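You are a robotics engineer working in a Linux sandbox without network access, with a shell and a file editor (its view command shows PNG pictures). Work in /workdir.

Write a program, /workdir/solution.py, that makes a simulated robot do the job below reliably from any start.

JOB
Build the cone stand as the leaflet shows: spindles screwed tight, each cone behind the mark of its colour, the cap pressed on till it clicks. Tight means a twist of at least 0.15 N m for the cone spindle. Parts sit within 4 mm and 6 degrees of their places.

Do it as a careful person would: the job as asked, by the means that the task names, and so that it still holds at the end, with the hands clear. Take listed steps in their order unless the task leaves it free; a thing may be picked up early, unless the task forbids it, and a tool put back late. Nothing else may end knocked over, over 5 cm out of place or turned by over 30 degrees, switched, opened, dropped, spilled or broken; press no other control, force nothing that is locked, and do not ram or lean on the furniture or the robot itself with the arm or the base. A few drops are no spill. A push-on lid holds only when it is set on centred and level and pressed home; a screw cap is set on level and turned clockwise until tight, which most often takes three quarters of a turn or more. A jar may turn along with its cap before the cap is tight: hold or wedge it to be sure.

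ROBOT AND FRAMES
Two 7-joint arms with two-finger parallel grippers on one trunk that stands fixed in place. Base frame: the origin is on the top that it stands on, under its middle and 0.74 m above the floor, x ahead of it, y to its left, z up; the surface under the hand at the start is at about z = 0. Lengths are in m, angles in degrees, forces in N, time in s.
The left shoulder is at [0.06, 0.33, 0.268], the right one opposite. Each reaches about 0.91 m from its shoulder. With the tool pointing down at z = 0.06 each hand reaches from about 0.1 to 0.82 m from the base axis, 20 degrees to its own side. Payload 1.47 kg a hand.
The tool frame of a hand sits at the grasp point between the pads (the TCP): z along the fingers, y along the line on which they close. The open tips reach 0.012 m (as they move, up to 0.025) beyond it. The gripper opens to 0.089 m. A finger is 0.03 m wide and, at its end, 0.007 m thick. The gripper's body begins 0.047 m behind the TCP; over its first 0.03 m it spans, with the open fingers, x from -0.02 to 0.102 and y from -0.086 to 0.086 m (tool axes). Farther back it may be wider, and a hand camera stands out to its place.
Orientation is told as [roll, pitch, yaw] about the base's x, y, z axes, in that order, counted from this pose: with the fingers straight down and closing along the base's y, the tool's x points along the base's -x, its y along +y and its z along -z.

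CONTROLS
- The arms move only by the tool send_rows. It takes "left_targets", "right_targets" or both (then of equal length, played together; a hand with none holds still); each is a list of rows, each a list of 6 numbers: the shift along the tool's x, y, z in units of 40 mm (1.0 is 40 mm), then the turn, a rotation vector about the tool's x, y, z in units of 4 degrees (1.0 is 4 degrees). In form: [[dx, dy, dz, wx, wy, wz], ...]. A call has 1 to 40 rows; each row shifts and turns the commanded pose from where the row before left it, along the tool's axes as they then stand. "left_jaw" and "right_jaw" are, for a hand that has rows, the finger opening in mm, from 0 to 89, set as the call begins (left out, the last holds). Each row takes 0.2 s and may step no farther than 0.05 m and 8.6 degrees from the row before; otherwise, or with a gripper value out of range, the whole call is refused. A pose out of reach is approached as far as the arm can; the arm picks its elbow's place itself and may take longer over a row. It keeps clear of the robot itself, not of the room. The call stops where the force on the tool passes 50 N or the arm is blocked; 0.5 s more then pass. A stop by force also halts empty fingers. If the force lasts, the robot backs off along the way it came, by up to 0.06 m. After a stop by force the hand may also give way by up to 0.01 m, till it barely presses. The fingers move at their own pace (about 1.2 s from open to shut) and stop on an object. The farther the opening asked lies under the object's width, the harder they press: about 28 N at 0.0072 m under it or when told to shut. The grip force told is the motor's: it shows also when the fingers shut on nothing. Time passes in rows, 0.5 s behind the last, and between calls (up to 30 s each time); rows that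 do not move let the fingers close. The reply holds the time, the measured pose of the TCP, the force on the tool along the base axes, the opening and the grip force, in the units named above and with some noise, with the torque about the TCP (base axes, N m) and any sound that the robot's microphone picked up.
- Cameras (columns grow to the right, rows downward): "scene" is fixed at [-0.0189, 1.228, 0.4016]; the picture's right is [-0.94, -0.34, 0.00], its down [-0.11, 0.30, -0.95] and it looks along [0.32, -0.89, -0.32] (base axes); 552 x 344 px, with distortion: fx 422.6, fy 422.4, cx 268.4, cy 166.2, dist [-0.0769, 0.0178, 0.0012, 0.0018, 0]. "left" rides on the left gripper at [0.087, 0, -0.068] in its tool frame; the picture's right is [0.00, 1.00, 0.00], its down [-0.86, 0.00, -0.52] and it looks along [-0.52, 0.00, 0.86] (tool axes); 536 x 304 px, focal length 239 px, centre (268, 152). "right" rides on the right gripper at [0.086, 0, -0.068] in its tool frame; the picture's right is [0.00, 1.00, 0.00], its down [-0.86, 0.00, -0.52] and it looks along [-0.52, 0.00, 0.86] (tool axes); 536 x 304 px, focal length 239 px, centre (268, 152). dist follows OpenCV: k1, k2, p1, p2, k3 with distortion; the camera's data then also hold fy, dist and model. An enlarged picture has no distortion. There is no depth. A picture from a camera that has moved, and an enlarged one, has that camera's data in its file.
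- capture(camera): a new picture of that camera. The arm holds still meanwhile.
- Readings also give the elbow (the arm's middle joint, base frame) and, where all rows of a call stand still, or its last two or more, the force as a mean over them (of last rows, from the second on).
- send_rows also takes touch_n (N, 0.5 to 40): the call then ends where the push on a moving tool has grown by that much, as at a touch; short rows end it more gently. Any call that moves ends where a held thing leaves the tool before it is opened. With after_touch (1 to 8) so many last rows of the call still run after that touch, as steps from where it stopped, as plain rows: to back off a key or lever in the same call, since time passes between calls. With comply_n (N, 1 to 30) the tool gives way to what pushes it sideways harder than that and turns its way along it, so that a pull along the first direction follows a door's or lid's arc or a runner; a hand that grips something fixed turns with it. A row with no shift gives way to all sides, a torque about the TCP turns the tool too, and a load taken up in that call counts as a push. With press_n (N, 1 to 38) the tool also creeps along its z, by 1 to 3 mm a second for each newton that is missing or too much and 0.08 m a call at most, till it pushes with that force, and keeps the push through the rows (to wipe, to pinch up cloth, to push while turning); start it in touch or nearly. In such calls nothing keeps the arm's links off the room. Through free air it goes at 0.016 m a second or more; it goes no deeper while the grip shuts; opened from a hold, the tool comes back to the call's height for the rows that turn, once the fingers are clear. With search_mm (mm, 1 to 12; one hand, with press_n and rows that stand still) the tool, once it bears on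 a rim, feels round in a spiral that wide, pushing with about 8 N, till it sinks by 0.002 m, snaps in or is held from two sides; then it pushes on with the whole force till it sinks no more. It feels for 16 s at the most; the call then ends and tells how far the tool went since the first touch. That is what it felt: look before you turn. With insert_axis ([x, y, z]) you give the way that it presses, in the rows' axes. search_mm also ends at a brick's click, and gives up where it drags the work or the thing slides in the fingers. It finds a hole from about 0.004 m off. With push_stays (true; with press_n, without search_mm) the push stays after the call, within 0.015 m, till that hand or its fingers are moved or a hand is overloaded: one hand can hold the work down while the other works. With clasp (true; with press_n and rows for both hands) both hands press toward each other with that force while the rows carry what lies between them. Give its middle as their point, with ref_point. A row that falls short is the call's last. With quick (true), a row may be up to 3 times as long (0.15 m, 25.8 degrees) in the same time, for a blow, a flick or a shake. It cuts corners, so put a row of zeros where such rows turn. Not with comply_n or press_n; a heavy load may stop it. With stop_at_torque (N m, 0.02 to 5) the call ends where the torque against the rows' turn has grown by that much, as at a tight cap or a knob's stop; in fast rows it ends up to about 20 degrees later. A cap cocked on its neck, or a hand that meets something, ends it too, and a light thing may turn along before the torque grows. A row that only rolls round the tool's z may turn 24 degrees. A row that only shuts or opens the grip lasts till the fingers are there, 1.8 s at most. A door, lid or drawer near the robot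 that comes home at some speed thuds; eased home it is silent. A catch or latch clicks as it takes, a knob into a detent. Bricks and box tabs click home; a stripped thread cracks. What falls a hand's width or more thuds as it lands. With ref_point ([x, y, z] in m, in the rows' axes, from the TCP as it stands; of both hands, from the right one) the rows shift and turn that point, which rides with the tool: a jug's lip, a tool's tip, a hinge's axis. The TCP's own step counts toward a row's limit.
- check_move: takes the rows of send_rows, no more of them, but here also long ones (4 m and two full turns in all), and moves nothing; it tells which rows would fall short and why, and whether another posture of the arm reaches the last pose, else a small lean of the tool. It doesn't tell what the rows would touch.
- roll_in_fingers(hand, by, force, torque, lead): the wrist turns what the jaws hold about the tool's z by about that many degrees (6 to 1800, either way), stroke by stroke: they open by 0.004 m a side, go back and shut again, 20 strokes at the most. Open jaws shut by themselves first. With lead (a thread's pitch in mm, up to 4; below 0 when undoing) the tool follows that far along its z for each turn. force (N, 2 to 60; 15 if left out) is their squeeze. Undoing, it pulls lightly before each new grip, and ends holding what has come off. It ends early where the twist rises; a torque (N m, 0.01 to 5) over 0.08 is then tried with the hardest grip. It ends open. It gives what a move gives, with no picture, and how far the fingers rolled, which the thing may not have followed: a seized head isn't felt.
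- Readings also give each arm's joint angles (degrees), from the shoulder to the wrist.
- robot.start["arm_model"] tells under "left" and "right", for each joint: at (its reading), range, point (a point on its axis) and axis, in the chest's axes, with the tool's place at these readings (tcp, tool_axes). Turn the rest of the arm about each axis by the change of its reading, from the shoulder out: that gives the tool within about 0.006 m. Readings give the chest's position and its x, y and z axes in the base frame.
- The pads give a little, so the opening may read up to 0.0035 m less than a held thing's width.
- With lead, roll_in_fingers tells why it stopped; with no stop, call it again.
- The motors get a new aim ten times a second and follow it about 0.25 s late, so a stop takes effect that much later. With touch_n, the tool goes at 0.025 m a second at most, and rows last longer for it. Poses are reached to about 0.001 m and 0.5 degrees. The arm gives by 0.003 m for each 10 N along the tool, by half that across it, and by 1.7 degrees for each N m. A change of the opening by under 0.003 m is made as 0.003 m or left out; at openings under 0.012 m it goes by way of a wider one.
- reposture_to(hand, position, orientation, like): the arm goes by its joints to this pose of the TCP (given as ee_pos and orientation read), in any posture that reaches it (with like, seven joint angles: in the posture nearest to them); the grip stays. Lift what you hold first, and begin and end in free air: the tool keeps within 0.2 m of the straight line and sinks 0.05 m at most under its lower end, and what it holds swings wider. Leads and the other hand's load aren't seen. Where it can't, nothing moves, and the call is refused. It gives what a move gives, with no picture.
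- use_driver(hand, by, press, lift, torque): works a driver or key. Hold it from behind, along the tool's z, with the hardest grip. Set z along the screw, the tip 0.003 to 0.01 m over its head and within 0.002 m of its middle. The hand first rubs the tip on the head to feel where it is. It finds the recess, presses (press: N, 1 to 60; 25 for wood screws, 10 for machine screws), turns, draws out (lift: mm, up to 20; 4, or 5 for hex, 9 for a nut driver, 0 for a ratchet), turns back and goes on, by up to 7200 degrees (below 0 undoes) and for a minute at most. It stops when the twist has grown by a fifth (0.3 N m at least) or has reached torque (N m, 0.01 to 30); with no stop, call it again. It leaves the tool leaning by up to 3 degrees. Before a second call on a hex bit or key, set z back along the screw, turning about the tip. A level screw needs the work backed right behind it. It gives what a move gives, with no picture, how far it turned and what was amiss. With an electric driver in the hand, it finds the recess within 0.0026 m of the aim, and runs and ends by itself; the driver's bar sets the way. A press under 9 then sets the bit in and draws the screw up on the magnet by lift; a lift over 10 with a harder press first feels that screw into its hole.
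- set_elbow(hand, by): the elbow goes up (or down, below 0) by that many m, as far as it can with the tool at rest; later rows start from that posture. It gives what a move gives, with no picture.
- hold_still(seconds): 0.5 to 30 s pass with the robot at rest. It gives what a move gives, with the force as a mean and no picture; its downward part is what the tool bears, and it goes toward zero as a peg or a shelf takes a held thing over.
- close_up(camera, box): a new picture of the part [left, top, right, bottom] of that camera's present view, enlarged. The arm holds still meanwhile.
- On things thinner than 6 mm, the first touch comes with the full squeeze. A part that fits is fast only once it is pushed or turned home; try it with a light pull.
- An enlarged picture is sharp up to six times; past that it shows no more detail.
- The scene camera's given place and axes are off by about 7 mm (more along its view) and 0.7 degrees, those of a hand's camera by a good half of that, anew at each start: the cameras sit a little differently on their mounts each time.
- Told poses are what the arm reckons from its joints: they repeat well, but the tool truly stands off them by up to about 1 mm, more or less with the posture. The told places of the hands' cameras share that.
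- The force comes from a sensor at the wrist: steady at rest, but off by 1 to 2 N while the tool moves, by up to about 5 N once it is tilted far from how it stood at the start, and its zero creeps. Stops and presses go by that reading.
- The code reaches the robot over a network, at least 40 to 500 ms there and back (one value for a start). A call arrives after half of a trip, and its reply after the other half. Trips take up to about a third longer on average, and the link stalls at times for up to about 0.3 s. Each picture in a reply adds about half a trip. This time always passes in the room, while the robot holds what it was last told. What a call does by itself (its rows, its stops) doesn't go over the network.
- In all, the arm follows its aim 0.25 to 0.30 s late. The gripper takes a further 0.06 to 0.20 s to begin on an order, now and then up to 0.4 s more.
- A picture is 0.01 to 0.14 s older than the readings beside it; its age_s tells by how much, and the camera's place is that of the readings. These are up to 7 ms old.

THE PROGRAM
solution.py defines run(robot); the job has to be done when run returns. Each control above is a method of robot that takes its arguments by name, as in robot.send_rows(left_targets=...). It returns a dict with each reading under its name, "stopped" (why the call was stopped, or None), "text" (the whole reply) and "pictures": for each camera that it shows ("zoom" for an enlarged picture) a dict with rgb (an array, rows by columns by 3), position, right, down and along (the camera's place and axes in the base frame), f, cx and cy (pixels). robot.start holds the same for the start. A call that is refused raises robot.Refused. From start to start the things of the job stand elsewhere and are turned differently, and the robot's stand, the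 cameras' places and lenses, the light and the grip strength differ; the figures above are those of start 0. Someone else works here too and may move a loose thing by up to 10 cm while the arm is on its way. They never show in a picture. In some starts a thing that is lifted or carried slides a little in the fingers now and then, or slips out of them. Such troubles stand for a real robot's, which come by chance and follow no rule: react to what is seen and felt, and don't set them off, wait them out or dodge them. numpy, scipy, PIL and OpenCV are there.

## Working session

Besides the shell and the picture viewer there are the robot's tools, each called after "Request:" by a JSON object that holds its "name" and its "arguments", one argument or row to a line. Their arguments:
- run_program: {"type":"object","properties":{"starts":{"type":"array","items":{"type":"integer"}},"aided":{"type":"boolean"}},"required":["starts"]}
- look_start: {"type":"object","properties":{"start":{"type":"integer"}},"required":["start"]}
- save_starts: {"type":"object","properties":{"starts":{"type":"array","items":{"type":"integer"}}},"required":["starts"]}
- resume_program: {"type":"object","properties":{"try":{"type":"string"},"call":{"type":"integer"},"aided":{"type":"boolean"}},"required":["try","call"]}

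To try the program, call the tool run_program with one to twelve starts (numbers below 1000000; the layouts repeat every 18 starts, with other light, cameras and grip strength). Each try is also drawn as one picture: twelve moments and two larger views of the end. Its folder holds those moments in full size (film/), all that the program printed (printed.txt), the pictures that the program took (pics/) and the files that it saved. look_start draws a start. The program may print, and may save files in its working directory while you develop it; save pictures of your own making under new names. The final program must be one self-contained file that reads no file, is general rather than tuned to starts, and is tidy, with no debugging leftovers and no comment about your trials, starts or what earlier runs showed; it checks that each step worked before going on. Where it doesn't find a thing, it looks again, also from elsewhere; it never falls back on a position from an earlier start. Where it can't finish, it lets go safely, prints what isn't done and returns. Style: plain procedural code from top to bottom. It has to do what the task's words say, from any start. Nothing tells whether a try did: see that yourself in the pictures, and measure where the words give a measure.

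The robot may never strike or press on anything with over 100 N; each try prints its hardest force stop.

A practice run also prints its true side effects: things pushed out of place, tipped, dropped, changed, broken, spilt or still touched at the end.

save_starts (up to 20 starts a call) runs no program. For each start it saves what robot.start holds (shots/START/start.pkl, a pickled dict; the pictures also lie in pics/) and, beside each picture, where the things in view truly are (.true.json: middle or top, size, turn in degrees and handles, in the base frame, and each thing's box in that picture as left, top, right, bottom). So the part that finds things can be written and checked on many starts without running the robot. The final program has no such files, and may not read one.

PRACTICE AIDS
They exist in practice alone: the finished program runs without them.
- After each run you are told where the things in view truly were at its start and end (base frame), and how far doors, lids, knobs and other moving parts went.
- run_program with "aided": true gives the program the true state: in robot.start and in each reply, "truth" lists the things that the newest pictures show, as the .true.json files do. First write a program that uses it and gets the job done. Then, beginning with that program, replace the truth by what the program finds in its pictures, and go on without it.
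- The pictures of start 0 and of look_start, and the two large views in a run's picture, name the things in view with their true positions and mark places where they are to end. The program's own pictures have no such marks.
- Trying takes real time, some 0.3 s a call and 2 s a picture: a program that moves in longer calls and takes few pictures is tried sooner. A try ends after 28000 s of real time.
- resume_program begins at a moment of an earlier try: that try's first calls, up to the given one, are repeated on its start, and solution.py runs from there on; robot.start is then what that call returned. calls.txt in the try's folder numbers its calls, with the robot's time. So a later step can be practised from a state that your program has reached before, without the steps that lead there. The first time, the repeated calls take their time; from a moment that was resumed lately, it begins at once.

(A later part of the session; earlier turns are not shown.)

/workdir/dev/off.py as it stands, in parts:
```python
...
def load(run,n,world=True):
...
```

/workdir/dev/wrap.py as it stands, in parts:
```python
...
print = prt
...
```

```bash
cd /workdir && cat src/40_vision.py src/50_find.py
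```

```text
# ---------------------------------------------------------------- measuring in pictures

def mount_of(hand, picture):
    """The camera's told pose in the tool frame."""
    pose = shift(*picture["position"])
    pose[:3, :3] = Rotation.from_matrix(np.array([picture[k] for k in ("right", "down", "along")]).T).as_matrix()
    return inv(tcp(hand)) @ pose


def new_view(hand, picture):
    rgb = np.asarray(picture["rgb"], np.float32)
    return SimpleNamespace(hand=hand, tool=tcp(hand), f=picture["f"], rgb=rgb, size=np.array(rgb.shape[1::-1]),
                           centre=np.array([picture["cx"], picture["cy"]]) - 0.5,
                           smooth=cv2.GaussianBlur(rgb, (0, 0), 0.8),
                           robot=np.vstack([robot_balls(h) for h in HANDS]))


def blank_view(hand, tool):
    """What the whole picture would cover with the tool at this pose."""
    lens = state.lenses[hand]
    return SimpleNamespace(hand=hand, tool=tool, f=lens.f, size=lens.size, centre=lens.centre,
                           robot=moved_balls(tool, hand_balls(gap(hand))))


def camera(view):
    return view.tool @ state.mounts[view.hand]


def project(view, points):
    local = apply(inv(camera(view)), points)
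    return view.centre + view.f * local[..., :2] / np.maximum(local[..., 2:], 0.005)


def on_level(view, pixels, height):
    """Where the rays of these pixels meet a level plane."""
    pixels, eye = np.asarray(pixels, float), camera(view)
    rays = np.concatenate([(pixels - view.centre) / view.f, np.ones(pixels.shape[:-1] + (1,))], -1) @ eye[:3, :3].T
    return eye[:3, 3] + rays * (height - eye[2, 3]) / np.minimum(rays[..., 2:], -1e-3)


def inside(view, pixels, margin=4):
    return ((pixels > margin) & (pixels < view.size - 1 - margin)).all(-1)


def take(hand, points=None, margin=0.012):
    """A new picture: the whole one, or one enlarged round these points."""
    if points is None:
        return new_view(hand, act("capture", camera=hand)["pictures"][hand])
    whole = blank_view(hand, tcp(hand))
    pixels = np.clip(project(whole, points), 0, whole.size)
    border = margin * whole.f / norm(np.mean(points, 0) - camera(whole)[:3, 3])
    share = np.clip(((np.ptp(pixels, axis=0) + 2 * border) / whole.size).max(), 1 / 6, 1)
    corner = np.clip((pixels.min(0) + pixels.max(0) - share * whole.size) / 2, 0, (1 - share) * whole.size)
    box = np.r_[corner, corner + share * whole.size].round(2).tolist()
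    return new_view(hand, act("close_up", camera=hand, box=box)["pictures"]["zoom"])


def hidden(view, points, thing):
    """Which of these points of the thing lie behind the robot or behind a solid piece."""
    eye = camera(view)[:3, 3]
    lengths = norm(points - eye, axis=1)
    rays = (points - eye) / lengths[:, None]
    spheres = view.robot[norm(view.robot[:, :3] - eye, axis=1) > view.robot[:, 3] + 0.02]
    depth = np.clip(rays @ (spheres[:, :3] - eye).T, 0, lengths[:, None])
    squares = ((spheres[:, :3] - eye) ** 2).sum(1) - 2 * depth * (rays @ (spheres[:, :3] - eye).T) + depth ** 2
    covered = (squares < (spheres[:, 3] + 0.002) ** 2).any(1)
    others = [t for t in state.things if t is not thing and not t.lost] + fixtures()
    for covers, swell, short in ((solids([thing]), -0.0004, 0), (solids(others, "opaque"), 0.0012, 0.004)):
        for planes, _, _ in covers:
            start = planes[:, :3] @ eye + planes[:, 3] - swell
            slope = rays @ planes[:, :3].T + 1e-12
            crossing = -start / slope
            covered |= (np.where(slope < 0, crossing, 0).max(1)
                        < np.minimum(np.where(slope > 0, crossing, 9).min(1), lengths - short))
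    return covered


def outline(thing, view):
    """Points on the thing's outlines that the view shows, their outward normals and their tones."""
    found, rings = [np.zeros((0, 9))], []
    for part in thing.pieces:
        world = apply(thing.pose, part.points)
        if part.tone is None or apply(inv(camera(view)), world)[:, 2].min() < 0.01:
            continue
        pixels = project(view, world)
        ring = cv2.convexHull(pixels.astype(np.float32), returnPoints=False)[:, 0]
        rings.append((part.tone, pixels[ring].astype(np.float32)))
        ring = np.r_[ring, ring[0]]
        sides = np.diff(pixels[ring], axis=0)
        walked = np.r_[0, np.cumsum(norm(sides, axis=1) + 1e-6)]
        count = int(np.clip(walked[-1] / 5, 20, 90))
        at = (np.arange(count) + 0.5) * walked[-1] / count
        side = np.searchsorted(walked, at) - 1
        part_way = ((at - walked[side]) / np.diff(walked)[side])[:, None]
        points = (1 - part_way) * part.points[ring[side]] + part_way * part.points[ring[side + 1]]
        normals = sides[side, ::-1] * [1, -1] / np.diff(walked)[side, None]
        found.append(np.c_[points, normals, np.tile(part.tone, (count, 1))])
    found = np.vstack(found)
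    world = apply(thing.pose, found[:, :3])
    pixels, outer = project(view, world), np.ones(len(world), bool)
    for tone, ring in rings:
        if not tone[3]:
            same = np.flatnonzero((found[:, 5:] == tone).all(1))
            outer[same] &= np.array([cv2.pointPolygonTest(ring, pixel, True) < 0.3 for pixel in pixels[same].tolist()])
    shown = outer & inside(view, pixels)
    shown[shown] = ~hidden(view, world[shown], thing)
    return SimpleNamespace(points=found[shown, :3], normals=found[shown, 3:5], tones=found[shown, 5:],
                           share=shown.sum() / max(outer.sum(), 1))


def nudge(frame, amounts):
    """A small motion (shifts in m, turns in degrees) about the frame's origin and axes."""
    return frame @ shift(*amounts[:3]) @ turn(*amounts[3:]) @ inv(frame)


def slide(thing, view, frame, span):
    """Moves the thing, within the span, to where its outlines best lie on the picture's edges."""
    seen = outline(thing, view)
    if len(seen.points) < 8:
        return
    some = slice(None, None, len(seen.points) // 130 + 1)
    local = apply(inv(frame) @ thing.pose, seen.points[some])
    free = np.flatnonzero(span)
    steps = 33 if len(free) < 3 else 15
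    units = np.zeros((steps ** len(free), 6))
    units[:, free] = list(itertools.product(np.linspace(-1, 1, steps), repeat=len(free)))
    trials = units * span
    pixels = project(view, apply(frame, local + trials[:, None, :3] + np.cross(np.radians(trials[:, None, 3:]), local)))
    x, y = np.moveaxis(np.clip(pixels.round().astype(int), 0, view.size - 1), -1, 0)
    blur = max(0.8, max(span[:3]) / steps * view.f / norm(middle(thing) - camera(view)[:3, 3]))
    dy, dx = np.gradient(cv2.GaussianBlur(view.rgb, (0, 0), blur), axis=(0, 1))
    score = -0.03 * (units ** 2).sum(1) * len(local)
    for tone in np.unique(seen.tones[some], axis=0):
        own = (seen.tones[some] == tone).all(1)
        drops = []
        for mix in (tone[:3], np.full(3, tone[3] / 2)):
            slope = np.stack([dx @ mix, dy @ mix], -1)
            slope /= norm(slope, axis=2, keepdims=True) + 5 / blur
            drops.append(-(slope[y[:, own], x[:, own]] * seen.normals[some][own]).sum(2))
        score += (np.maximum(drops[0], np.abs(drops[1])) ** 2 * inside(view, pixels[:, own], 0)).sum(1)
    thing.pose = nudge(frame, trials[score.argmax()]) @ thing.pose


def edges(thing, view, reach):
    """For each outline point, the plane through the camera that holds the nearest fitting edge."""
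    seen = outline(thing, view)
    pixel = norm(middle(thing) - camera(view)[:3, 3]) / view.f
    result = SimpleNamespace(view=view, points=seen.points[:0], planes=seen.points[:0], pixel=pixel,
                             misses=np.zeros(0), shown=len(seen.points), share=seen.share)
    if len(seen.points) < 8:
        return result
    radius = int(np.clip(reach / pixel, 3, 30))
    offsets = np.arange(-radius - 1, radius + 2)
    pixels = project(view, apply(thing.pose, seen.points))
    grid = (pixels[:, None] + offsets[:, None] * seen.normals[:, None]).astype(np.float32)
    values = cv2.remap(view.smooth, grid[..., 0], grid[..., 1], cv2.INTER_LINEAR, borderMode=cv2.BORDER_REPLICATE)
    change = (values[:, :-2] - values[:, 2:]) / 2
    drop = np.maximum((change * seen.tones[:, None, :3]).sum(2), norm(change, axis=2) * seen.tones[:, 3:])
    peaks = drop[:, 1:-1] * (drop[:, 1:-1] >= drop[:, :-2]) * (drop[:, 1:-1] >= drop[:, 2:])
    best = (np.sqrt(np.maximum(peaks, 0)) * np.exp(-0.5 * (offsets[2:-2] / radius) ** 2)).argmax(1)
    before, peak, after = (drop[np.arange(len(best)), best + k] for k in range(3))
    misses = offsets[2:-2][best] + np.clip((before - after) / np.minimum(2 * (before + after) - 4 * peak, -1e-6), -1, 1)
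    good = (peak > 2) & (peak >= before) & (peak >= after)
    spots = (pixels + misses[:, None] * seen.normals - view.centre) / view.f
    planes = np.c_[seen.normals, -(spots * seen.normals).sum(1)]
    result.points, result.misses = seen.points[good], misses[good]
    result.planes = (planes / norm(planes, axis=1, keepdims=True))[good]
    return result


def solve(thing, prior, sightings, frame, spread, tolerance, mount_spread=(0,) * 6, play=0):
    """Sets the thing's pose, and if asked the camera's mount, so that outlines lie on their edges.

    The spreads say how far each may differ from what was known; `play` is the error of each told tool pose.
    Blur may make all outlines of a picture a little too wide or too narrow; that is allowed for too.
    """
    hand = sightings[0].view.hand
    mount = state.mounts[hand]
    units = np.tile([1, 1, 1, np.pi / 180, np.pi / 180, np.pi / 180], 2)
    spread = np.r_[spread, mount_spread]
    offset = inv(frame) @ thing.pose @ inv(prior) @ frame
    amounts = np.r_[offset[:3, 3], rotation_vector(offset), np.zeros(6)]
    for _ in range(6):
        normal, wanted = np.eye(12), -np.divide(amounts, spread, out=np.zeros(12), where=spread > 0)
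        for sighting in sightings:
            to_camera = inv(camera(sighting.view)) @ frame
            local = apply(inv(frame) @ thing.pose, sighting.points)
            seen, planes = apply(to_camera, local), sighting.planes
            turned = planes @ to_camera[:3, :3]
            misses = (planes * seen).sum(1)
            slopes = np.c_[turned, np.cross(local, turned), -planes, -np.cross(seen, planes)] * units * spread
            noise = max(0.00015, sighting.pixel / 3)
            weights = 10 / (len(misses) + 10) / noise ** 2 / (1 + (misses / max(tolerance, noise)) ** 2)
            shared = np.c_[planes * play, np.full(len(planes), noise)]
            loose = shared.T * weights
            weighted = slopes.T * weights - (loose @ slopes).T @ np.linalg.solve(loose @ shared + np.eye(4), loose)
            normal += weighted @ slopes
            wanted -= weighted @ misses
        amounts += np.linalg.solve(normal, wanted) * spread
        thing.pose = nudge(frame, amounts[:6]) @ prior
        state.mounts[hand] = mount @ shift(*amounts[6:9]) @ turn(*amounts[9:])


def match(thing, view, frame, spread, span):
    """Fits the thing to the view. The result's `support` is the share of its outline that lies on edges."""
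    prior, best = thing.pose, None
    slide(thing, view, frame, np.array(span, float))
    for start in (thing.pose, prior):
        thing.pose = start
        for reach in (0.003, 0.0015, 0.0008):
            solve(thing, prior, [edges(thing, view, reach)], frame, spread, reach / 4)
        sighting = edges(thing, view, 0.002)
        close = np.abs(sighting.misses) < max(1, 0.0007 / sighting.pixel)
        sighting.support, sighting.pose = close.sum() / max(sighting.shown, 20), thing.pose
        if not best or sighting.support > best.support:
            best = sighting
        if best.support > 0.85:
            break
    thing.pose = best.pose
    return best


# ---------------------------------------------------------------- finding things

# Things known by two spots: their colours, how far apart they are, and the point between them.
PAIRS = {"base": ("yellow", "red", 2 * MARK_X / 1000, np.array([0, MARK_Y, SLAB_TOP]) / 1000),
         "leaflet": ("yellow", "red", 0.086, on_leaflet(100, 100, 47, 47)[0] / 1000),
         "bar": ("red", "red", 0.170, np.array([0, 0, 0.012]))}


def patch(colour, core, *leans):
    """A thing's colour, points well within what has that colour (in mm), and the leans at which it can rest."""
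    return SimpleNamespace(colour=colour, core=np.array(core) / 1000, leans=leans)


def axis_between(bottom, top):
    return np.linspace([0, 0, bottom], [0, 0, top], 14)


THREAD = lathe((23, 32), (23, 87), (23, 142))[::6]
PATCHES = {"rack": patch("wood", [[0, 0, 15]], 0),
           "dish": patch("cream", lathe((45, 5))[::3], 0),
           "spindle": patch("blue", axis_between(2, 86), 0, 93.8),
           "red cone": patch("red", THREAD, 0, 98.6),
           "yellow cone": patch("yellow", THREAD, 0, 98.6),
           "lower pole": patch("cream", axis_between(3, 147), 90),
           "upper pole": patch("cream", axis_between(34, 138), 92),
           "bar": patch("cream", np.linspace([-73, 0, 8], [73, 0, 8], 14)),
           "cap": patch("dark", block(9, 9, 5, 13), 0)}


def colour_mask(view, colour):
    """Where the picture has this colour, with the table's grey taken as neutral."""
    pixels = view.smooth[::4, ::4].reshape(-1, 3)
    greys = pixels[(np.ptp(pixels, axis=1) < 0.3 * pixels.max(1)) & (pixels.max(1) > 60)]
    grey = state.greys.setdefault(view.hand, np.median(greys, 0))
    hue, saturation, value = cv2.split(cv2.cvtColor(view.smooth / grey, cv2.COLOR_RGB2HSV))
    if colour == "dark":
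        return (value < 0.5) & (saturation < 0.5)
    if colour == "cream":
        is_tinted = saturation > np.interp(value, [0.5, 0.6, 0.78, 0.8, 1.14, 1.15], [1, 0.14, 0.11, 0.07, 0.07, 0.04])
        return (hue > 15) & (hue < 70) & (saturation < 0.35) & is_tinted
    centre, width, least = {"red": (-3, 17, 0.3), "wood": (24, 10, 0.35),
                            "yellow": (48, 14, 0.42), "blue": (210, 20, 0.45)}[colour]
    return (np.abs(wrapped(hue - centre)) < width) & (saturation > least) & (value > 0.3)


def silhouette(view, points):
    return cv2.convexHull(np.clip(project(view, points), -3000, 3000).round().astype(np.int32))


def strange_pixels(view, colour):
    """Where the picture has this colour though no known thing of that colour is there."""
    mask = colour_mask(view, colour).astype(np.uint8)
    for thing in standing_things():
        if colour == (PATCHES[thing.kind].colour if thing.kind in PATCHES else "cream"):
            for part in thing.pieces[1:] if thing.kind in ("base", "backdrop") else thing.pieces:
                points = apply(thing.pose, part.points)
                if apply(inv(camera(view)), points)[:, 2].min() > 0.01:
                    cv2.fillConvexPoly(mask, silhouette(view, points), 0)
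    return mask


def patches(view, colour, height):
    """The patches of a colour, taken as lying level at this height."""
    count, labels, sizes, _ = cv2.connectedComponentsWithStats(strange_pixels(view, colour))
    found = []
    for label in np.flatnonzero(sizes[1:, cv2.CC_STAT_AREA] >= 5) + 1:
        points = on_level(view, np.argwhere(labels == label)[:, ::-1], height)[:, :2]
        centre, sides, angle = cv2.minAreaRect(points.astype(np.float32))
        found.append(SimpleNamespace(centre=np.array(centre), length=max(sides), pixels=len(points),
                                     direction=angle + 90 * (sides[1] > sides[0])))
    return found


def guesses(kind, view):
    """Poses at which the picture's colours suggest such a thing."""
    found = []
    if kind in PAIRS:
        *colours, distance, between = PAIRS[kind]
        spots = ([p.centre for p in patches(view, colour, between[2]) if 0.006 < p.length < 0.05] for colour in colours)
        for first, second in itertools.product(*spots):
            if abs(norm(second - first) / distance - 1) < 0.12:
                found += [shift(*(first + second) / 2) @ turn(z=heading(second - first) + flip) @ shift(*-between[:2])
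                          for flip in (0, 180)]
        return found
    known_by, points = PATCHES[kind], corners(new_thing(kind, None))
    for tilt in known_by.leans:
        attitude = on_table(kind, turn(y=tilt))
        anchor = apply(attitude, known_by.core.mean(0))
        for spot, flip in itertools.product(patches(view, known_by.colour, anchor[2]), (0, 180)):
            pose = shift(*spot.centre) @ turn(z=spot.direction + flip) @ shift(*-anchor[:2]) @ attitude
            if (tilt or kind == "rack" or not flip) and 0.2 < spot.pixels / (
                    cv2.contourArea(silhouette(view, apply(pose, points))) + 1) < 1.5:
                found.append(pose)
    if kind.endswith("pole"):
        found += [rack.pose @ shift(x, 0, 0.012) for rack in all_of("rack") for x in (-0.045, 0.045)]
    return found


def all_of(kind):
    return [thing for thing in state.things if thing.kind == kind]


def resting_spread(thing):
    """How a thing that rests on the table may differ from its pose: shifts, then turns."""
    if thing.kind.endswith("pole") and lean(thing.pose) < 10:
        return np.array([0.003, 0.003, 0, 0.3, 0.3, 3])
    is_round = thing.kind in GRIPS and GRIPS[thing.kind].spin < 90 and not 30 < lean(thing.pose) < 150
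    return np.array([0.01, 0.01, 0, 0, 0, 0 if is_round else 8])


def match_resting(thing, view, span=0.012):
    spread = resting_spread(thing)
    frame = shift(*features(thing).mean(0)[:2])
    return match(thing, view, frame, spread, [span, span, 0, 0, 0, spread[5] if spread[5] > 3 else 0])


def features(thing):
    return apply(thing.pose, np.vstack([part.points for part in thing.pieces if part.tone]))


def evidence(thing, views):
    """How well the views agree that the thing is about where its pose says."""
    sightings = [match_resting(new_thing(thing.kind, thing.pose), view, 0.006) for view in views]
    shares = np.array([sighting.share for sighting in sightings]) ** 2
    return shares @ [sighting.support for sighting in sightings] / (shares.sum() + 0.15)


def detect(kind, views):
    """The things of this kind that the views show apart from the known ones, the surest first."""
    found = []
    for view in views:
        for pose in guesses(kind, view):
            thing = new_thing(kind, pose)
            if min(norm(middle(thing) - arm.shoulder) for arm in state.arms.values()) > 0.85:
                continue
            if match_resting(thing, view, 0.02 if kind in ("dish", "red cone", "yellow cone") else 0.008).support < 0.4:
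                continue
            spot = np.array([[*middle(thing), 0]])
            taken = kind != "base" and clearance(spot, solids(standing_things() + fixtures())) < 0.002
            twice = any(norm(middle(thing) - middle(t)) < 0.004 and np.allclose(thing.pose, t.pose, atol=0.1)
                        for t in found)
            if not taken and not twice:
                thing.evidence = evidence(thing, views)
                found.append(thing)
    return sorted((thing for thing in found if thing.evidence > 0.45), key=lambda thing: -thing.evidence)
```

```bash
cd /workdir && cat src/55_look.py src/57_fallen.py; cat tmp/dryA.txt tmp/dryB.txt
```

```text
# ---------------------------------------------------------------- looking round

HIGH = 0.40


def home(hand, azimuth, radius):
    """A high pose, in this direction from the shoulder, from which the camera looks down on the table."""
    return (shift(*state.arms[hand].shoulder[:2], HIGH) @ turn(z=azimuth) @ shift(x=radius)
            @ turn(z=180) @ DOWN @ turn(y=15))


def bearing(hand, point):
    return heading(point - state.arms[hand].shoulder)


def look_from(hand, pose):
    travel(hand, pose)
    return take(hand)


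def overlooks(hand, point):
    """Free poses from which the point is seen from above, each from another side."""
    radius = norm((point - state.arms[hand].shoulder)[:2])
    poses = (home(hand, bearing(hand, point) + swing, np.clip(radius + beyond, 0.22, 0.45))
             for swing, beyond in ((0, 0.03), (-30, 0.08), (30, 0.08), (0, -0.1), (-60, 0), (60, 0), (0, 0.2)))
    return (pose for pose in poses if is_free(hand, pose))


def find(kind, point, views):
    """Finds a thing of this kind in the views, to which more from round the point are added while it is in doubt."""
    found = detect(kind, views)
    for pose in overlooks(state.main, point):
        if found and (len(views) > 1 or found[0].evidence > 0.7):
            break
        if not any(is_like(view.tool, pose, 0.01, 3) for view in views):
            views.append(look_from(state.main, pose))
            found = detect(kind, views)
    if not found:
        raise Failed("no %s is to be seen" % kind)
    return found[0]


def rise(hand):
    """Goes straight up, above everything on the table or as far as the arm has room."""
    back_out(hand)
    way, angles = [], joints(hand)
    for pose in line_of(tcp(hand), raised(tcp(hand), max(0, HIGH - tcp(hand)[2, 3])), 0.04)[1:]:
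        angles = posture(hand, pose, angles)
        if angles is None or awkwardness(angles) > awkwardness(joints(hand)) + 1.5:
            break
        if clearance(arm_balls(hand, angles), solids(standing_things())) < 0.015:
            break
        way.append(pose)
    if way and apart(way[-1], tcp(hand)) > 0.01:
        move(hand, way[-1])


def put(thing, pose):
    """Gives the thing a new pose, and takes along what is built on it."""
    for rider in state.things:
        if rider.carrier is thing:
            put(rider, pose @ inv(thing.pose) @ rider.pose)
    thing.pose = pose


def notice_changes(view):
    """Follows the loose things that the view shows to have been moved. Tells whether there were any."""
    changed = False
    for thing in standing_things():
        if thing.kind in GRIPS and not thing.carrier:
            sighting = match_resting(new_thing(thing.kind, thing.pose), view, 0.006)
            if sighting.share > 0.5 and sighting.support < 0.35:
                thing.lost = True
                found = [t for t in detect(thing.kind, [view]) if 0.01 < norm(middle(t) - middle(thing)) < 0.13]
                thing.lost = False
                if found and found[0].evidence > 0.6:
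                    thing.pose, changed = found[0].pose, True
    return changed


def viewpoint(hand, point, distance, swing, off_axis=18):
    """The upright tool pose that has the point before its camera, turned by `swing` from facing the arm."""
    yaw = heading(point - state.arms[hand].shoulder) + 180 + swing
    ray = distance * np.array([-np.sin(np.radians(off_axis)), 0, np.cos(np.radians(off_axis))])
    return shift(*point) @ turn(z=yaw) @ DOWN @ shift(*-(state.mounts[hand][:3, 3] + ray))


def is_free(hand, pose):
    angles = posture(hand, pose)
    return (angles is not None and awkwardness(angles) < 3
            and path_clearance(hand, angles, line_of(pose, raised(pose, 0.15), 0.03)) > 0.025)


def calibrate(record, viewpoints):
    """Looks at the base from further sides, and finds its pose together with the camera's true mount."""
    hand, base = state.main, state.base
    for distance, swing, off_axis in viewpoints:
        pose = viewpoint(hand, middle(base), distance, swing, off_axis)
        if not is_free(hand, pose):
            continue
        travel(hand, pose)
        frame = shift(*middle(base))
        sighting = match(new_thing("base", base.pose), take(hand, features(base), 0.02), frame,
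                         [0.01, 0.01, 0.01, 0.5, 0.5, 3], [0.014, 0.014, 0, 0, 0, 0])
        if sighting.support > 0.45:
            close = np.abs(sighting.misses) < 1.5
            sighting.points, sighting.planes = sighting.points[close], sighting.planes[close]
            record.sightings.append(sighting)
            state.mounts[hand] = record.mount
            solve(base, record.pose, record.sightings, frame, resting_spread(base), 0.02,
                  [0.002, 0.002, 0.005, 0.3, 0.3, 0.3], 0.0003)


def park(hand):
    """Draws the hand in, turns it away from the work as far as the room allows, and stands the arm up."""
    away = 1 if hand == "left" else -1
    for azimuth in (70, 35, 0, -35):
        way = [home(hand, a, 0.2) for a in np.linspace(bearing(hand, tcp(hand)[:3, 3]), away * azimuth, 6)]
        if all(is_free(hand, pose) for pose in way):
            travel(hand, way[-1])
            return move(hand, raised(home(hand, away * azimuth, 0.22), 0.25))


def turn_further(hand):
    """If there is room, straightens a parked arm and turns the housing at its shoulder away from the work."""
    way = np.linspace(joints(hand), [-130, -6, 0, 30, 0, 141, 0], 30)
    poses = forward(hand, way)[1]
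    if path_clearance(hand, way, poses) > 0.025:
        reposture(hand, poses[-1], way[-1])


def find_base():
    """Looks down with both hands, first from the directions in which they stand."""
    views, first = [], {hand: bearing(hand, tcp(hand)[:3, 3]) for hand in HANDS}
    for hand in HANDS:
        rise(hand)
    for part, radius in ((1, 0.27), (0.5, 0.24), (0, 0.24), (1, 0.33)):
        views += [look_from(hand, home(hand, part * first[hand], radius)) for hand in HANDS]
        found = detect("base", views)
        if found and found[0].evidence > 0.6:
            return found[0]
    raise Failed("no base is to be seen")


def kit_area():
    """The stretch of table that the kit and its leaflet take up."""
    points = [apply(thing.pose, corners(thing)) for thing in standing_things() if thing.kind in ("base", "leaflet")]
    return ConvexHull(np.vstack(points + [middle(thing) for thing in standing_things() if thing.kind in GRIPS])[:, :2])


def beyond_kit(points):
    return (np.asarray(points)[..., :2] @ state.area.equations[:, :2].T + state.area.equations[:, 2]).max(-1)


def find_parts(behind, views):
    """Adds the kit's parts to the known things. One that is not found counts as lost till it is needed."""
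    for side in (-0.26, 0.28):
        poses = overlooks(state.main, apply(state.base.pose, [side, 0.03, 0]))
        views += [look_from(state.main, pose) for pose in itertools.islice(poses, 1)]
    for kind in ("red cone", "yellow cone", "rack", "dish", "dish", "bar",
                 "lower pole", "upper pole", "spindle", "spindle", "cap"):
        try:
            thing = find(kind, behind, views)
        except Failed:
            thing = new_thing(kind, shift(*behind))
            thing.lost = True
        state.things.append(thing)
    state.area = kit_area()


def survey():
    """Finds the kit, chooses the hand that builds, and measures how its camera sits."""
    state.things, state.bulges = [], []
    base = state.base = find_base()
    state.things.append(base)
    hand = state.main = min(HANDS, key=lambda h: norm(middle(base) - state.arms[h].shoulder))
    idle = other(hand)
    travel(idle, home(idle, bearing(idle, tcp(idle)[:3, 3]), 0.2))

    views, behind = [], apply(base.pose, [0, 0.14, 0])
    leaflet = find("leaflet", behind, views)
    backdrop = shift(*leaflet.pose[:2, 3]) @ turn(z=heading(base.pose[:, 0]))
    state.things += [leaflet, new_thing("backdrop", backdrop)]
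    park(idle)
    if norm(middle(base) - state.arms[idle].shoulder) < 0.65:
        turn_further(idle)
    state.bulges = [SimpleNamespace(pose=shift(*arm_balls(idle, joints(idle))[0, :2]), pieces=BULGE)]

    record = SimpleNamespace(mount=state.mounts[hand], pose=base.pose, sightings=[])
    calibrate(record, [(0.36, 0, 15), (0.34, 80, 25), (0.34, -80, 25)])
    find_parts(behind, views)
    calibrate(record, [(0.2, -50, 15), (0.2, 0, 25), (0.2, 50, 15)])
    if len(record.sightings) < 3:
        raise Failed("the base could not be measured")
    for thing in standing_things():
        if thing.kind not in ("base", "backdrop"):
            match_resting(thing, max(views, key=lambda view: outline(thing, view).share))
    state.red_side = red_side(base, views)


def red_side(base, views):
    """On which side of the base's middle its red mark lies: -1 or 1."""
    votes = 0
    for view, side in itertools.product(views, (-1, 1)):
        pixel = project(view, apply(base.pose, np.array([side * MARK_X, MARK_Y, SLAB_TOP]) / 1000))
        if inside(view, pixel):
            x, y = pixel.round().astype(int)
            votes += side * (int(colour_mask(view, "red")[y, x]) - int(colour_mask(view, "yellow")[y, x]))
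    if not votes:
        raise Failed("the colours of the marks could not be told")
    return np.sign(votes)


# ---------------------------------------------------------------- finding a part that may have fallen

CELL = 0.005
# For parts with ends much alike: points among which the underside has a dark hollow, and points on its plain face.
UNDERSIDES = {"cap": (lathe((3, 0), (5.8, 0)), lathe((8.8, 0))),
              "bar": (np.vstack([block(width, 19, 0, 0) for width in np.linspace(9.5, 14, 16)]),
                      np.vstack([block(width, 19, 0, 0) for width in (2, 5, 17, 19)]))}


def votes_of(view, kind):
    """For each pixel: 1 if it may show the part, below 0 if it has another colour with nothing in the way."""
    colour = PATCHES[kind].colour
    pixels = np.mgrid[1:view.size[0]:4, 1:view.size[1]:4].T
    covered = hidden(view, on_level(view, pixels.reshape(-1, 2), 0.02), new_thing(kind, shift(z=-1)))
    covered = cv2.resize(covered.reshape(pixels.shape[:2]).astype(np.float32), view.size.tolist())
    strange = ndimage.binary_fill_holes(strange_pixels(view, colour)).astype(np.uint8)
    too_wide = np.ones([int(1.6 * view.f * np.ptp(corners(new_thing(kind, None))[:, 1]) / camera(view)[2, 3])] * 2)
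    strange[cv2.dilate(cv2.erode(strange, too_wide), too_wide, iterations=2) > 0] = 0
    return cv2.GaussianBlur(np.where(colour_mask(view, colour) | strange, strange, 0.7 * (covered - 1)), (0, 0), 1.5)


def vote_grid(kind, views, corner, counts):
    """The views' votes for the cells of a grid, leaving out those in known things."""
    cells = corner + CELL * np.indices(counts).reshape(3, -1).T
    votes = np.zeros(len(cells))
    for view in views:
        pixels = project(view, cells)
        shown = inside(view, pixels, 1)
        x, y = pixels[shown].round().astype(int).T
        votes[shown] += votes_of(view, kind)[y, x]
    for planes, bottom, ceiling in solids(standing_things() + fixtures()):
        near = np.flatnonzero(((cells > bottom) & (cells < ceiling)).all(1))
        votes[near[(cells[near] @ planes[:, :3].T + planes[:, 3]).max(1) < 0]] = -1
    return votes.reshape(counts)


def coloured_poses(kind, views, point):
    """The poses round the point, in any attitude, at which the part would best fill its colour."""
    corner = np.r_[point[:2] - 0.35, CELL / 2]
    votes = np.pad(vote_grid(kind, views, corner, (141, 141, 46)), 20, constant_values=-len(views))
    core, found = PATCHES[kind].core, []
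    turns = Rotation.random(3000, random_state=0).as_matrix()
    steps = ((core - core.mean(0)) @ turns.transpose(0, 2, 1) / CELL).round().astype(int)
    seeds = np.argwhere(ndimage.maximum_filter(votes, 3) > 1.1)
    seeds = seeds[(votes[tuple(seeds.T)] > -0.3) & (seeds.sum(1) % 2 == 0)]
    seeds = seeds[::len(seeds) // 2500 + 1]
    scores = np.array([votes[tuple((seed + steps).T)].mean(0) for seed in seeds]).reshape(-1, len(turns))
    for k in np.argsort(-scores.max(1)):
        pose = shift(*corner + CELL * (seeds[k] - 20))
        pose[:3, :3] = turns[scores[k].argmax()]
        if scores[k].max() > 0.4 and all(apart(pose, earlier) > 0.025 for earlier in found):
            found.append(pose)
    return [pose @ shift(*-core.mean(0)) for pose in found[:5]]


def look_alikes(kind, pose):
    """The poses at which the part would fill about the same room."""
    centre = shift(*PATCHES[kind].core.mean(0))
    if kind == "cap":
        turns = [turn(), turn(y=180)] + [turn(z=yaw) @ turn(y=tilt) for tilt in (50, 98, 140)
                                         for yaw in range(0, 360, 45)]
        return [level(pose @ centre) @ attitude @ inv(centre) for attitude in turns]
    if kind == "bar":
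        turns = [turn(x=angle) for angle in range(0, 360, 45)]
    else:
        turns = [turn(x=flip) @ turn(z=spin) for flip in (0, 180)
                 for spin in ((0, 30, 60) if kind.endswith("pole") else [0])]
    return [pose @ centre @ attitude @ inv(centre) for attitude in turns]


def squared(kind, pose):
    """The same pose of a round or square part, with its x axis pointing down as far as it can."""
    step = 180 if kind == "bar" else 90 if kind.endswith("pole") else 1
    return min((pose @ turn(z=spin) for spin in range(0, 360, step)), key=lambda spun: spun[2, 0])


def underside_score(thing, views):
    """Above zero if the views show the part's hollow on the end at which its pose has it, below if on the other."""
    score, centre = 0, shift(*PATCHES[thing.kind].core.mean(0))
    ends = (1, thing.pose), (-1, thing.pose @ centre @ turn(x=180) @ inv(centre))
    for view, (sign, pose) in itertools.product(views, ends):
        hollow, plain = (apply(pose, points / 1000) for points in UNDERSIDES[thing.kind])
        sight = pose[:3, 3] - camera(view)[:3, 3]
        facing = sight @ pose[:3, 2] / norm(sight)
        is_sharp = norm(sight) / view.f < 0.0004
        if facing > 0.25 and is_sharp and inside(view, project(view, plain)).all():
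            dark, light = (ndimage.map_coordinates(view.smooth.sum(2), project(view, points).T[::-1], order=1)
                           for points in (hollow, plain))
            shown = 1 - hidden(view, plain, thing).mean()
            score += sign * facing * shown * np.clip(0.8 - np.percentile(dark, 15) / np.median(light), -0.15, 0.15)
    return np.clip(score, -0.1, 0.1)


def match_views(kind, pose, views, spread):
    """The part fitted to several views at once. Its `evidence` tells how well they agree."""
    thing = new_thing(kind, pose)
    for reach in (0.008, 0.005, 0.003, 0.002, 0.001):
        solve(thing, thing.pose, [edges(thing, view, reach) for view in views], shift(*middle(thing)),
              spread, reach / 4, play=0.0003)
    sightings = [edges(thing, view, 0.002) for view in views]
    hits = sum(np.exp(-0.5 * (s.misses / max(1, 0.0005 / s.pixel)) ** 2).sum() for s in sightings)
    thing.evidence = hits / (sum(s.shown for s in sightings) + 60)
    if kind in UNDERSIDES:
        thing.evidence += underside_score(thing, views)
    if kind == "dish" and lean(thing.pose) > 90:
        thing.evidence -= 0.05  # Its two sides look much alike, and a flat thing seldom turns over.
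    return thing


def match_fallen(kind, pose, views):
    """The part fitted in any attitude; or as it would rest on the table, if that agrees about as well."""
    thing = match_views(kind, pose, views, [0.01, 0.01, 0.01, 10, 10, 10])
    thing.pose = squared(kind, thing.pose)
    for attitude in RESTS[kind]:
        yaw = heading((thing.pose @ inv(attitude))[:, 0])
        rest = shift(*middle(thing)[:2]) @ turn(z=yaw) @ on_table(kind, attitude)
        if is_like(rest, thing.pose, 0.015, 25):
            resting = match_views(kind, rest, views, [0.01, 0.01, 0, 0, 0, 10])
            resting.evidence += 0.05
            return max(thing, resting, key=lambda option: option.evidence)
    return thing


def best_match(kind, poses, views):
    return max((match_fallen(kind, pose, views) for pose in poses), key=lambda thing: thing.evidence)


def go_round(point, distances, count):
    """Takes the camera to free places from which it sees the point, each from another side. Yields at each."""
    for swing in (0, 70, -70, -135, 135, 35, -35):
        poses = (viewpoint(state.main, point, distance, swing, 28) for distance in distances)
        pose = next((pose for pose in poses if is_free(state.main, pose)), None)
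        if count and pose is not None and attempt(travel, state.main, pose):
            count -= 1
            yield


def candidates(kind, point):
    """What looks like such a part in whole pictures from round the point, the likeliest first."""
    views = [take(state.main) for _ in go_round(point, (0.48, 0.56), 4)]
    if not views:
        return []
    poses = coloured_poses(kind, views, point) + [thing.pose for thing in detect(kind, views)[:3]]
    found = [best_match(kind, look_alikes(kind, pose)[:8], views) for pose in poses]
    return sorted((thing for thing in found if thing.evidence > 0.27 and beyond_kit(middle(thing)) < 0.25),
                  key=lambda thing: -thing.evidence)


def examine(candidate):
    """The candidate's pose as enlarged pictures show it; None if they show no such part."""
    kind, views = candidate.kind, []
    state.things.append(candidate)
    try:
        for _ in go_round(middle(candidate), (0.38, 0.48, 0.56), 3):
            views.append(take(state.main, features(candidate), 0.02))
            if kind == "bar":
                views.append(take(state.main, [middle(candidate)], 0.03))
    finally:
        state.things.pop()
    if len(views) > 1:
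        best = best_match(kind, look_alikes(kind, candidate.pose), views)
        along = np.linalg.svd(PATCHES[kind].core - PATCHES[kind].core.mean(0))[2][0]
        best = best_match(kind, [best.pose @ shift(*by * along) for by in np.linspace(-0.03, 0.03, 7)], views)
        best = best_match(kind, [best.pose] + look_alikes(kind, best.pose), views)
        if best.evidence > 0.45:
            return best.pose
    return None


def find_part(thing):
    """Looks for a part where it was last known, and then farther off. It may lie in any way, on anything."""
    last, seen = np.r_[middle(thing)[:2], 0.02], []
    set_jaw(state.main, 0.089)
    ring = sorted((apply(shift(*last) @ turn(z=angle), [0.25, 0, 0]) for angle in range(0, 360, 60)), key=beyond_kit)
    for point in [last] + [point for point in ring if beyond_kit(point) < 0.15]:
        fresh = (found for found in candidates(thing.kind, point) if all(norm(middle(found) - s) > 0.02 for s in seen))
        for candidate in itertools.islice(fresh, 2):
            seen.append(middle(candidate))
            pose = examine(candidate)
            if pose is not None:
                return same_way_round(thing, pose)
    raise Failed("no %s is to be seen" % thing.kind)


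def same_way_round(thing, pose):
    """The lower pole's ends look alike. A pole topples about its foot, so that is the end that has moved less."""
    if thing.kind != "lower pole":
        return pose
    return min(pose, squared(thing.kind, pose @ shift(z=0.15) @ turn(x=180)),
               key=lambda option: norm((option - thing.pose)[:2, 3]) - 0.05 * option[2, 2])


def find_again(thing):
    for hand in HANDS:
        rise(hand)
    put(thing, find("base", middle(thing), []).pose if thing is state.base else find_part(thing))
    thing.lost = False
```

```bash
cd /workdir && sleep 200; cat tmp/dryA.txt tmp/dryB.txt | cut -c1-160; cat dev/off.py; cat tmp/sum.sh
```

```text
layout 0 idle at [ 135.5 -536.7  650. ]
      narrow 22.5 [232.1 310.9 122.5]
      narrow 25.3 [234.8 394.8 169. ]
      narrow 27.0 [225.  485.  176.4]
   knurl tilt 30 cost 3.6 [-7.4 -6.2 28.8] [ -29.  -38.  -49.  160.   -2.   63. -117.]
      narrow 24.9 [227.4 314.6 176.1]
   knurl tilt 30 cost 4.0 [-9.1  3.3 28.8] [  18.  -49.  -52.  162.  -13.   73. -120.]
      narrow 25.6 [225.  485.  315.3]
      narrow 23.1 [225.  409.7 378.8]
   end [135.5 536.7 650. ] time 58
layout 1 idle at [ 135.2 -536.7  650. ]
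      narrow 24.9 [230.3 371.3 119.5]
      narrow 25.4 [299.1 391.7 164.7]
   knurl tilt 30 cost 3.6 [-4.9 -8.4 28.8] [ -34.  -40.  -52.  161.   -2.   55. -105.]
   pick spindle tilt -65 cost 5.9 [ 153.   36. -106.  152.   11.   54.  110.]
      narrow 24.1 [199.3 332.  221.7]
   knurl tilt 30 cost 3.9 [-9.7  0.  28.8] [ -13.  -41.  -39.  163.   -2.   71. -129.]
      narrow 23.7 [225.  535.  315.3]
      narrow 25.6 [225.  450.  375.9]
      narrow 23.0 [225.  468.3 380.3]
   end [135.2 536.7 650. ] time 61
layout 2 idle at [ 135.2 -536.6  650. ]
      narrow 22.3 [226.  334.3 162.7]
   knurl tilt 30 cost 3.6 [-4.9 -8.4 28.8] [ -34.  -40.  -52.  161.   -2.   55. -105.]
   knurl tilt 30 cost 3.9 [-9.1  3.3 28.8] [  -0.  -31.  -40.  157.   -2.   73. -141.]
      narrow 26.9 [278.9 424.9 267.1]
      narrow 20.9 [225.  535.  315.3]
      narrow 27.7 [225.  450.  375.9]
      narrow 23.7 [225.  463.2 379.5]
   end [135.2 536.8 650. ] time 49
layout 17 idle at [ 135.  -536.8  650. ]
      narrow 26.8 [232.1 310.9 147.5]
      narrow 23.2 [174.4 289.8 143.2]
      narrow 23.2 [174.7 392.6 159.5]
   knurl tilt 30 cost 3.6 [-7.4 -6.2 28.8] [ -29.  -38.  -49.  160.   -2.   63. -117.]
   pick spindle tilt -65 cost 3.0 [ -2. -33.  65. 158.   3.  47. 105.]
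      narrow 22.1 [245.9 204.7 107.6]
      narrow 27.9 [231.8 296.3 143.7]
   knurl tilt 30 cost 3.9 [-9.1  3.3 28.8] [  18.  -49.  -52.  162.  -13.   73. -120.]
      narrow 24.8 [225.  485.  315.3]
   pick bar tilt 10 cost 4.9 [  72.  -13.    1.  154. -167.  -44.   54.]
      narrow 26.1 [396.4 448.1 397.4]
      narrow 23.8 [ 59.5 156.2 113.4]
      narrow 23.2 [225.  413.2 379.5]
   end [135.  536.6 650. ] time 64
layout 10 idle at [280.  329.9 650. ]
      narrow 24.3 [135.7 -51.5  94.1]
      narrow 22.5 [ 216.2 -159.3  110.1]
      narrow 24.5 [ 325.1 -219.1  116.4]
   pick spindle tilt -55 cost 3.0 [-117.   39.   92.  152.   -1.   37.  -99.]
   knurl tilt 30 cost 3.7 [ 9.7  0.  28.8] [  74.  -40.  -51.  162.   -1.   53. -102.]
   pick spindle tilt 75 cost 3.7 [  3.  20.  -3. 110.  15.  65.  33.]
   detour spindle 94 [ 441.8 -299.3] 5.7
      narrow 23.2 [ 453.7 -367.2  144.8]
   pick spindle tilt -65 cost 2.5 [ -88.   24.   69.  130.    4.   56. -120.]
      narrow 22.6 [ 343.1 -227.5  143.7]
   knurl tilt 30 cost 3.2 [ 7.4 -6.2 28.8] [ 41. -41. -52. 162.  -2.  50. -96.]
      narrow 25.1 [204.9 -98.9 315.3]
      narrow 23.8 [ 325.1 -219.1  315.3]
      narrow 23.6 [ 265.  -159.   375.9]
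      narrow 21.8 [ 267.1 -161.1  378.6]
   end [ 135.2 -536.8  650. ] time 77
layout 9 idle at [ 135.1 -536.7  650. ]
      narrow 25.7 [163.7 404.2 139.5]
      narrow 25.5 [232.1 310.9 119.5]
      narrow 25.8 [227.4 487.9 118.6]
      narrow 23.9 [268.  357.9 169.1]
      narrow 23.9 [228.1 488.7 175.5]
   knurl tilt 30 cost 3.6 [-7.4 -6.2 28.8] [ -29.  -38.  -49.  160.   -2.   63. -117.]
   pick spindle tilt -90 cost 1.7 [ 39. -41.  -0. 172.  -3.  45.  30.]
   detour spindle 94 [230.5 702.2] 5.7
      narrow 26.9 [286.3 488.3 209.4]
   pick spindle tilt -65 cost 2.4 [ 16.  24. -60. 125.  -6.  56. 120.]
      narrow 22.7 [230.  359.3 219.6]
      narrow 26.4 [231.8 296.3 219.6]
   knurl tilt 30 cost 4.5 [ 7.4  6.2 28.8] [-10. -26.  37. 154.   1.  74. 150.]
      narrow 22.7 [328.9 494.3 277.3]
      narrow 22.7 [225.  485.  315.3]
      narrow 26.8 [311.6 373.2 284. ]
      narrow 27.4 [225.  402.9 378.6]
   end [135.1 536.7 650. ] time 69
import sys,time,pickle,json,glob,os,numpy as np
exec(''.join(open(f).read() for f in sorted(glob.glob('/workdir/src/*.py'))+['/workdir/dev/truthworld.py']))
np.set_printoptions(precision=3,suppress=True,linewidth=200)
def mm(v): return np.round(np.asarray(v,float)*1000,1)
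_st=pickle.load(open('/workdir/shots/0/start.pkl','rb'))
state.reading=_st;state.arms={h:straight_arm(_st['arm_model'][h],_st['chest position']) for h in HANDS};state.loads=dict.fromkeys(HANDS);state.mounts={};state.things=[];state.greys={};state.bulges=[];state.tried=[]
def rundir(run):
    return f'/workdir/runs/{run[0]:03d}_start{run[1]}' if isinstance(run,tuple) else glob.glob(f"/workdir/runs/{run:03d}_*")[0]
def load(run,n,world=True):
    d=pickle.load(open(f'{rundir(run)}/v{n:03d}.pkl','rb'))
    rgb=d['rgb'].astype(np.float32)
    v=SimpleNamespace(hand=d['hand'],tool=d['tool'],f=d['f'],rgb=rgb,size=np.array(rgb.shape[1::-1]),centre=d['centre'],smooth=cv2.GaussianBlur(rgb,(0,0),.8),robot=d['robot'],d=d,n=n)
    if world:
        state.mounts[v.hand]=d['mount'];state.things=[]
        for k,p,lost,placed in d['things']:
            t=new_thing(k,p);t.lost=lost;state.things.append(t)
    return v
def load7(n):
    c=pickle.load(open('/workdir/runs/007_start1/log.pkl','rb'))[n];h=c['cam'];state.reading=c['reading'];state.things=[]
    m=shift(.0866,0,-.0683)@turn(y=-31.15)@turn(z=90)
    state.mounts[h]=m@shift(-.0022,-.00125,-.0067)@turn(-.18,0,-.1)
    return new_view(h,c)
def draw(v,things,s=2,only=True):
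    im=cv2.resize(v.rgb.astype(np.uint8)[:,:,::-1],None,fx=s,fy=s,interpolation=cv2.INTER_CUBIC)
    for t in things:
        o=outline(t,v)
        for p in (project(v,apply(t.pose,o.points))+.5)*s-.5: cv2.circle(im,(int(p[0]*8),int(p[1]*8)),8,(255,0,255),-1,cv2.LINE_AA,3)
    return im
def sheet(ims,n=2,out='/workdir/tmp/a.png'):
    ims=list(ims)
    while len(ims)%n: ims.append(0*ims[0])
    cv2.imwrite(out,np.vstack([np.hstack(ims[k:k+n]) for k in range(0,len(ims),n)]))
def ovl(v,t,sg,text):
    im=np.ascontiguousarray(v.rgb.astype(np.uint8)[:,:,::-1]);o=outline(t,v)
    for p in project(v,apply(t.pose,o.points)): cv2.circle(im,(int(p[0]*8),int(p[1]*8)),8,(255,0,255),-1,cv2.LINE_AA,3)
    for p in project(v,apply(t.pose,sg.points[np.abs(sg.misses)<max(1,.0007/sg.pixel)])): cv2.circle(im,(int(p[0]*8),int(p[1]*8)),8,(0,255,0),-1,cv2.LINE_AA,3)
    cv2.putText(im,text,(3,14),0,.45,(0,0,0),3);cv2.putText(im,text,(3,14),0,.45,(255,255,255),1);return im
def logged(run,kinds):
    import re
    for l in open(rundir(run)+'/log.txt'):
        m=re.match(r'\s+match o(\d+) v(\d+) (.*) sup (\S+) .* at \[(.*)\]',l)
        if m and m[3] in kinds: yield int(m[2]),m[3],float(m[4]),np.array(m[5].split(),float)/1000
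#!/bin/bash
# short story of a run
for d in "$@"; do echo "== $d"; grep -E "PLAN|DETOUR|PRINT|REFUSED|^#[0-9]+ check|END|heard|NOTE (found|twist|drop)|rim|Error|File|surveyed" $d/log.txt | sed -E 's/ +/ /g; s/\[ /[/g; s/ \]/]/g; s/; the commanded pose.*//; s/ F\[.*(heard|STOP)/ \1/' | awk '/^ rim/{n++;last=$0;next} {if(n>1)print "   hops",n,last; n=0; print}' | grep -vE "PLAN pick (dish|yellow cone|red cone|lower pole|upper pole|bar|cap) [a-z]+ tilt -?[12]?0 cost [01]\." | cut -c1-${W:-150}; done
```

```bash
cd /workdir && python - <<'E'
import pickle,collections
c=pickle.load(open('tmp/ih_cases.pkl','rb'))
print(len(c),c[:3],collections.Counter(x[2] for x in c))
print([x for x in c if x[3]<0.6])
E
grep -n "measure_load" -A14 dev/wrap.py | head -60; grep -h "cannot be made out" -B6 runs/029_*/log.txt | cut -c1-170 | head -60
```

```text
559 [((23, 100), 17, 'dish', 0.98), ((23, 100), 24, 'dish', 0.91), ((23, 100), 33, 'spindle', 0.92)] Counter({'spindle': 133, 'dish': 116, 'cap': 62, 'bar': 53, 'yellow cone': 51, 'red cone': 49, 'upper pole': 48, 'lower pole': 47})
[((23, 100), 121, 'bar', 0.52), ((23, 103), 106, 'spindle', 0.46), ((23, 106), 78, 'yellow cone', 0.39), ((23, 106), 183, 'bar', 0.34), ((23, 95), 155, 'upper pole', 0.51), ((24, 109), 92, 'red cone', 0.59), ((24, 109), 114, 'bar', 0.59), ((24, 125), 87, 'cap', 0.29), ((26, 109), 53, 'yellow cone', 0.33), ((26, 128), 17, 'dish', 0.27), ((26, 137), 89, 'cap', 0.55), ((27, 145), 75, 'yellow cone', 0.48), ((27, 149), 99, 'cap', 0.57), ((27, 151), 159, 'bar', 0.55), ((27, 151), 167, 'cap', 0.56), ((27, 152), 100, 'yellow cone', 0.58), ((27, 153), 112, 'upper pole', 0.54), ((27, 154), 133, 'red cone', 0.06)]
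```

```bash
cd /workdir && python - <<'E'
import pickle
d=pickle.load(open('runs/023_start100/v017.pkl','rb'))
print({k:(type(v).__name__) for k,v in d.items()}); print(d['load'],d['gap'])
E
cat tmp/dryA.txt tmp/dryB.txt | grep -v narrow | grep -v "knurl tilt 30" | cut -c1-130
```

```text
{'hand': 'str', 'tool': 'ndarray', 'f': 'float', 'rgb': 'ndarray', 'centre': 'ndarray', 'robot': 'ndarray', 'mount': 'ndarray', 'call': 'int', 'truth': 'list', 'things': 'list', 'gap': 'float', 'load': 'tuple'}
('dish', array([[-1.73647913e-01, -9.84807753e-01,  3.02923403e-04,
         8.92712180e-05],
       [-9.84806255e-01,  1.73648178e-01,  1.71796399e-03,
         5.06282236e-04],
       [-1.74446635e-03,  0.00000000e+00, -9.99998478e-01,
         2.94000257e-02],
       [ 0.00000000e+00,  0.00000000e+00,  0.00000000e+00,
         1.00000000e+00]])) 0.0248
layout 0 idle at [ 135.5 -536.7  650. ]
   end [135.5 536.7 650. ] time 58
layout 1 idle at [ 135.2 -536.7  650. ]
   pick spindle tilt -65 cost 5.9 [ 153.   36. -106.  152.   11.   54.  110.]
   end [135.2 536.7 650. ] time 61
layout 2 idle at [ 135.2 -536.6  650. ]
   end [135.2 536.8 650. ] time 49
layout 3 idle at [ 135.3 -536.6  650. ]
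   pick spindle tilt -55 cost 3.4 [137.  41. -85. 140.  12.  65. 120.]
   end [135.3 536.8 650. ] time 58
layout 17 idle at [ 135.  -536.8  650. ]
   pick spindle tilt -65 cost 3.0 [ -2. -33.  65. 158.   3.  47. 105.]
   pick bar tilt 10 cost 4.9 [  72.  -13.    1.  154. -167.  -44.   54.]
   end [135.  536.6 650. ] time 64
layout 10 idle at [280.  329.9 650. ]
   pick spindle tilt -55 cost 3.0 [-117.   39.   92.  152.   -1.   37.  -99.]
   pick spindle tilt 75 cost 3.7 [  3.  20.  -3. 110.  15.  65.  33.]
   detour spindle 94 [ 441.8 -299.3] 5.7
   pick spindle tilt -65 cost 2.5 [ -88.   24.   69.  130.    4.   56. -120.]
   end [ 135.2 -536.8  650. ] time 77
layout 9 idle at [ 135.1 -536.7  650. ]
   pick spindle tilt -90 cost 1.7 [ 39. -41.  -0. 172.  -3.  45.  30.]
   detour spindle 94 [230.5 702.2] 5.7
   pick spindle tilt -65 cost 2.4 [ 16.  24. -60. 125.  -6.  56. 120.]
   end [135.1 536.7 650. ] time 69
```

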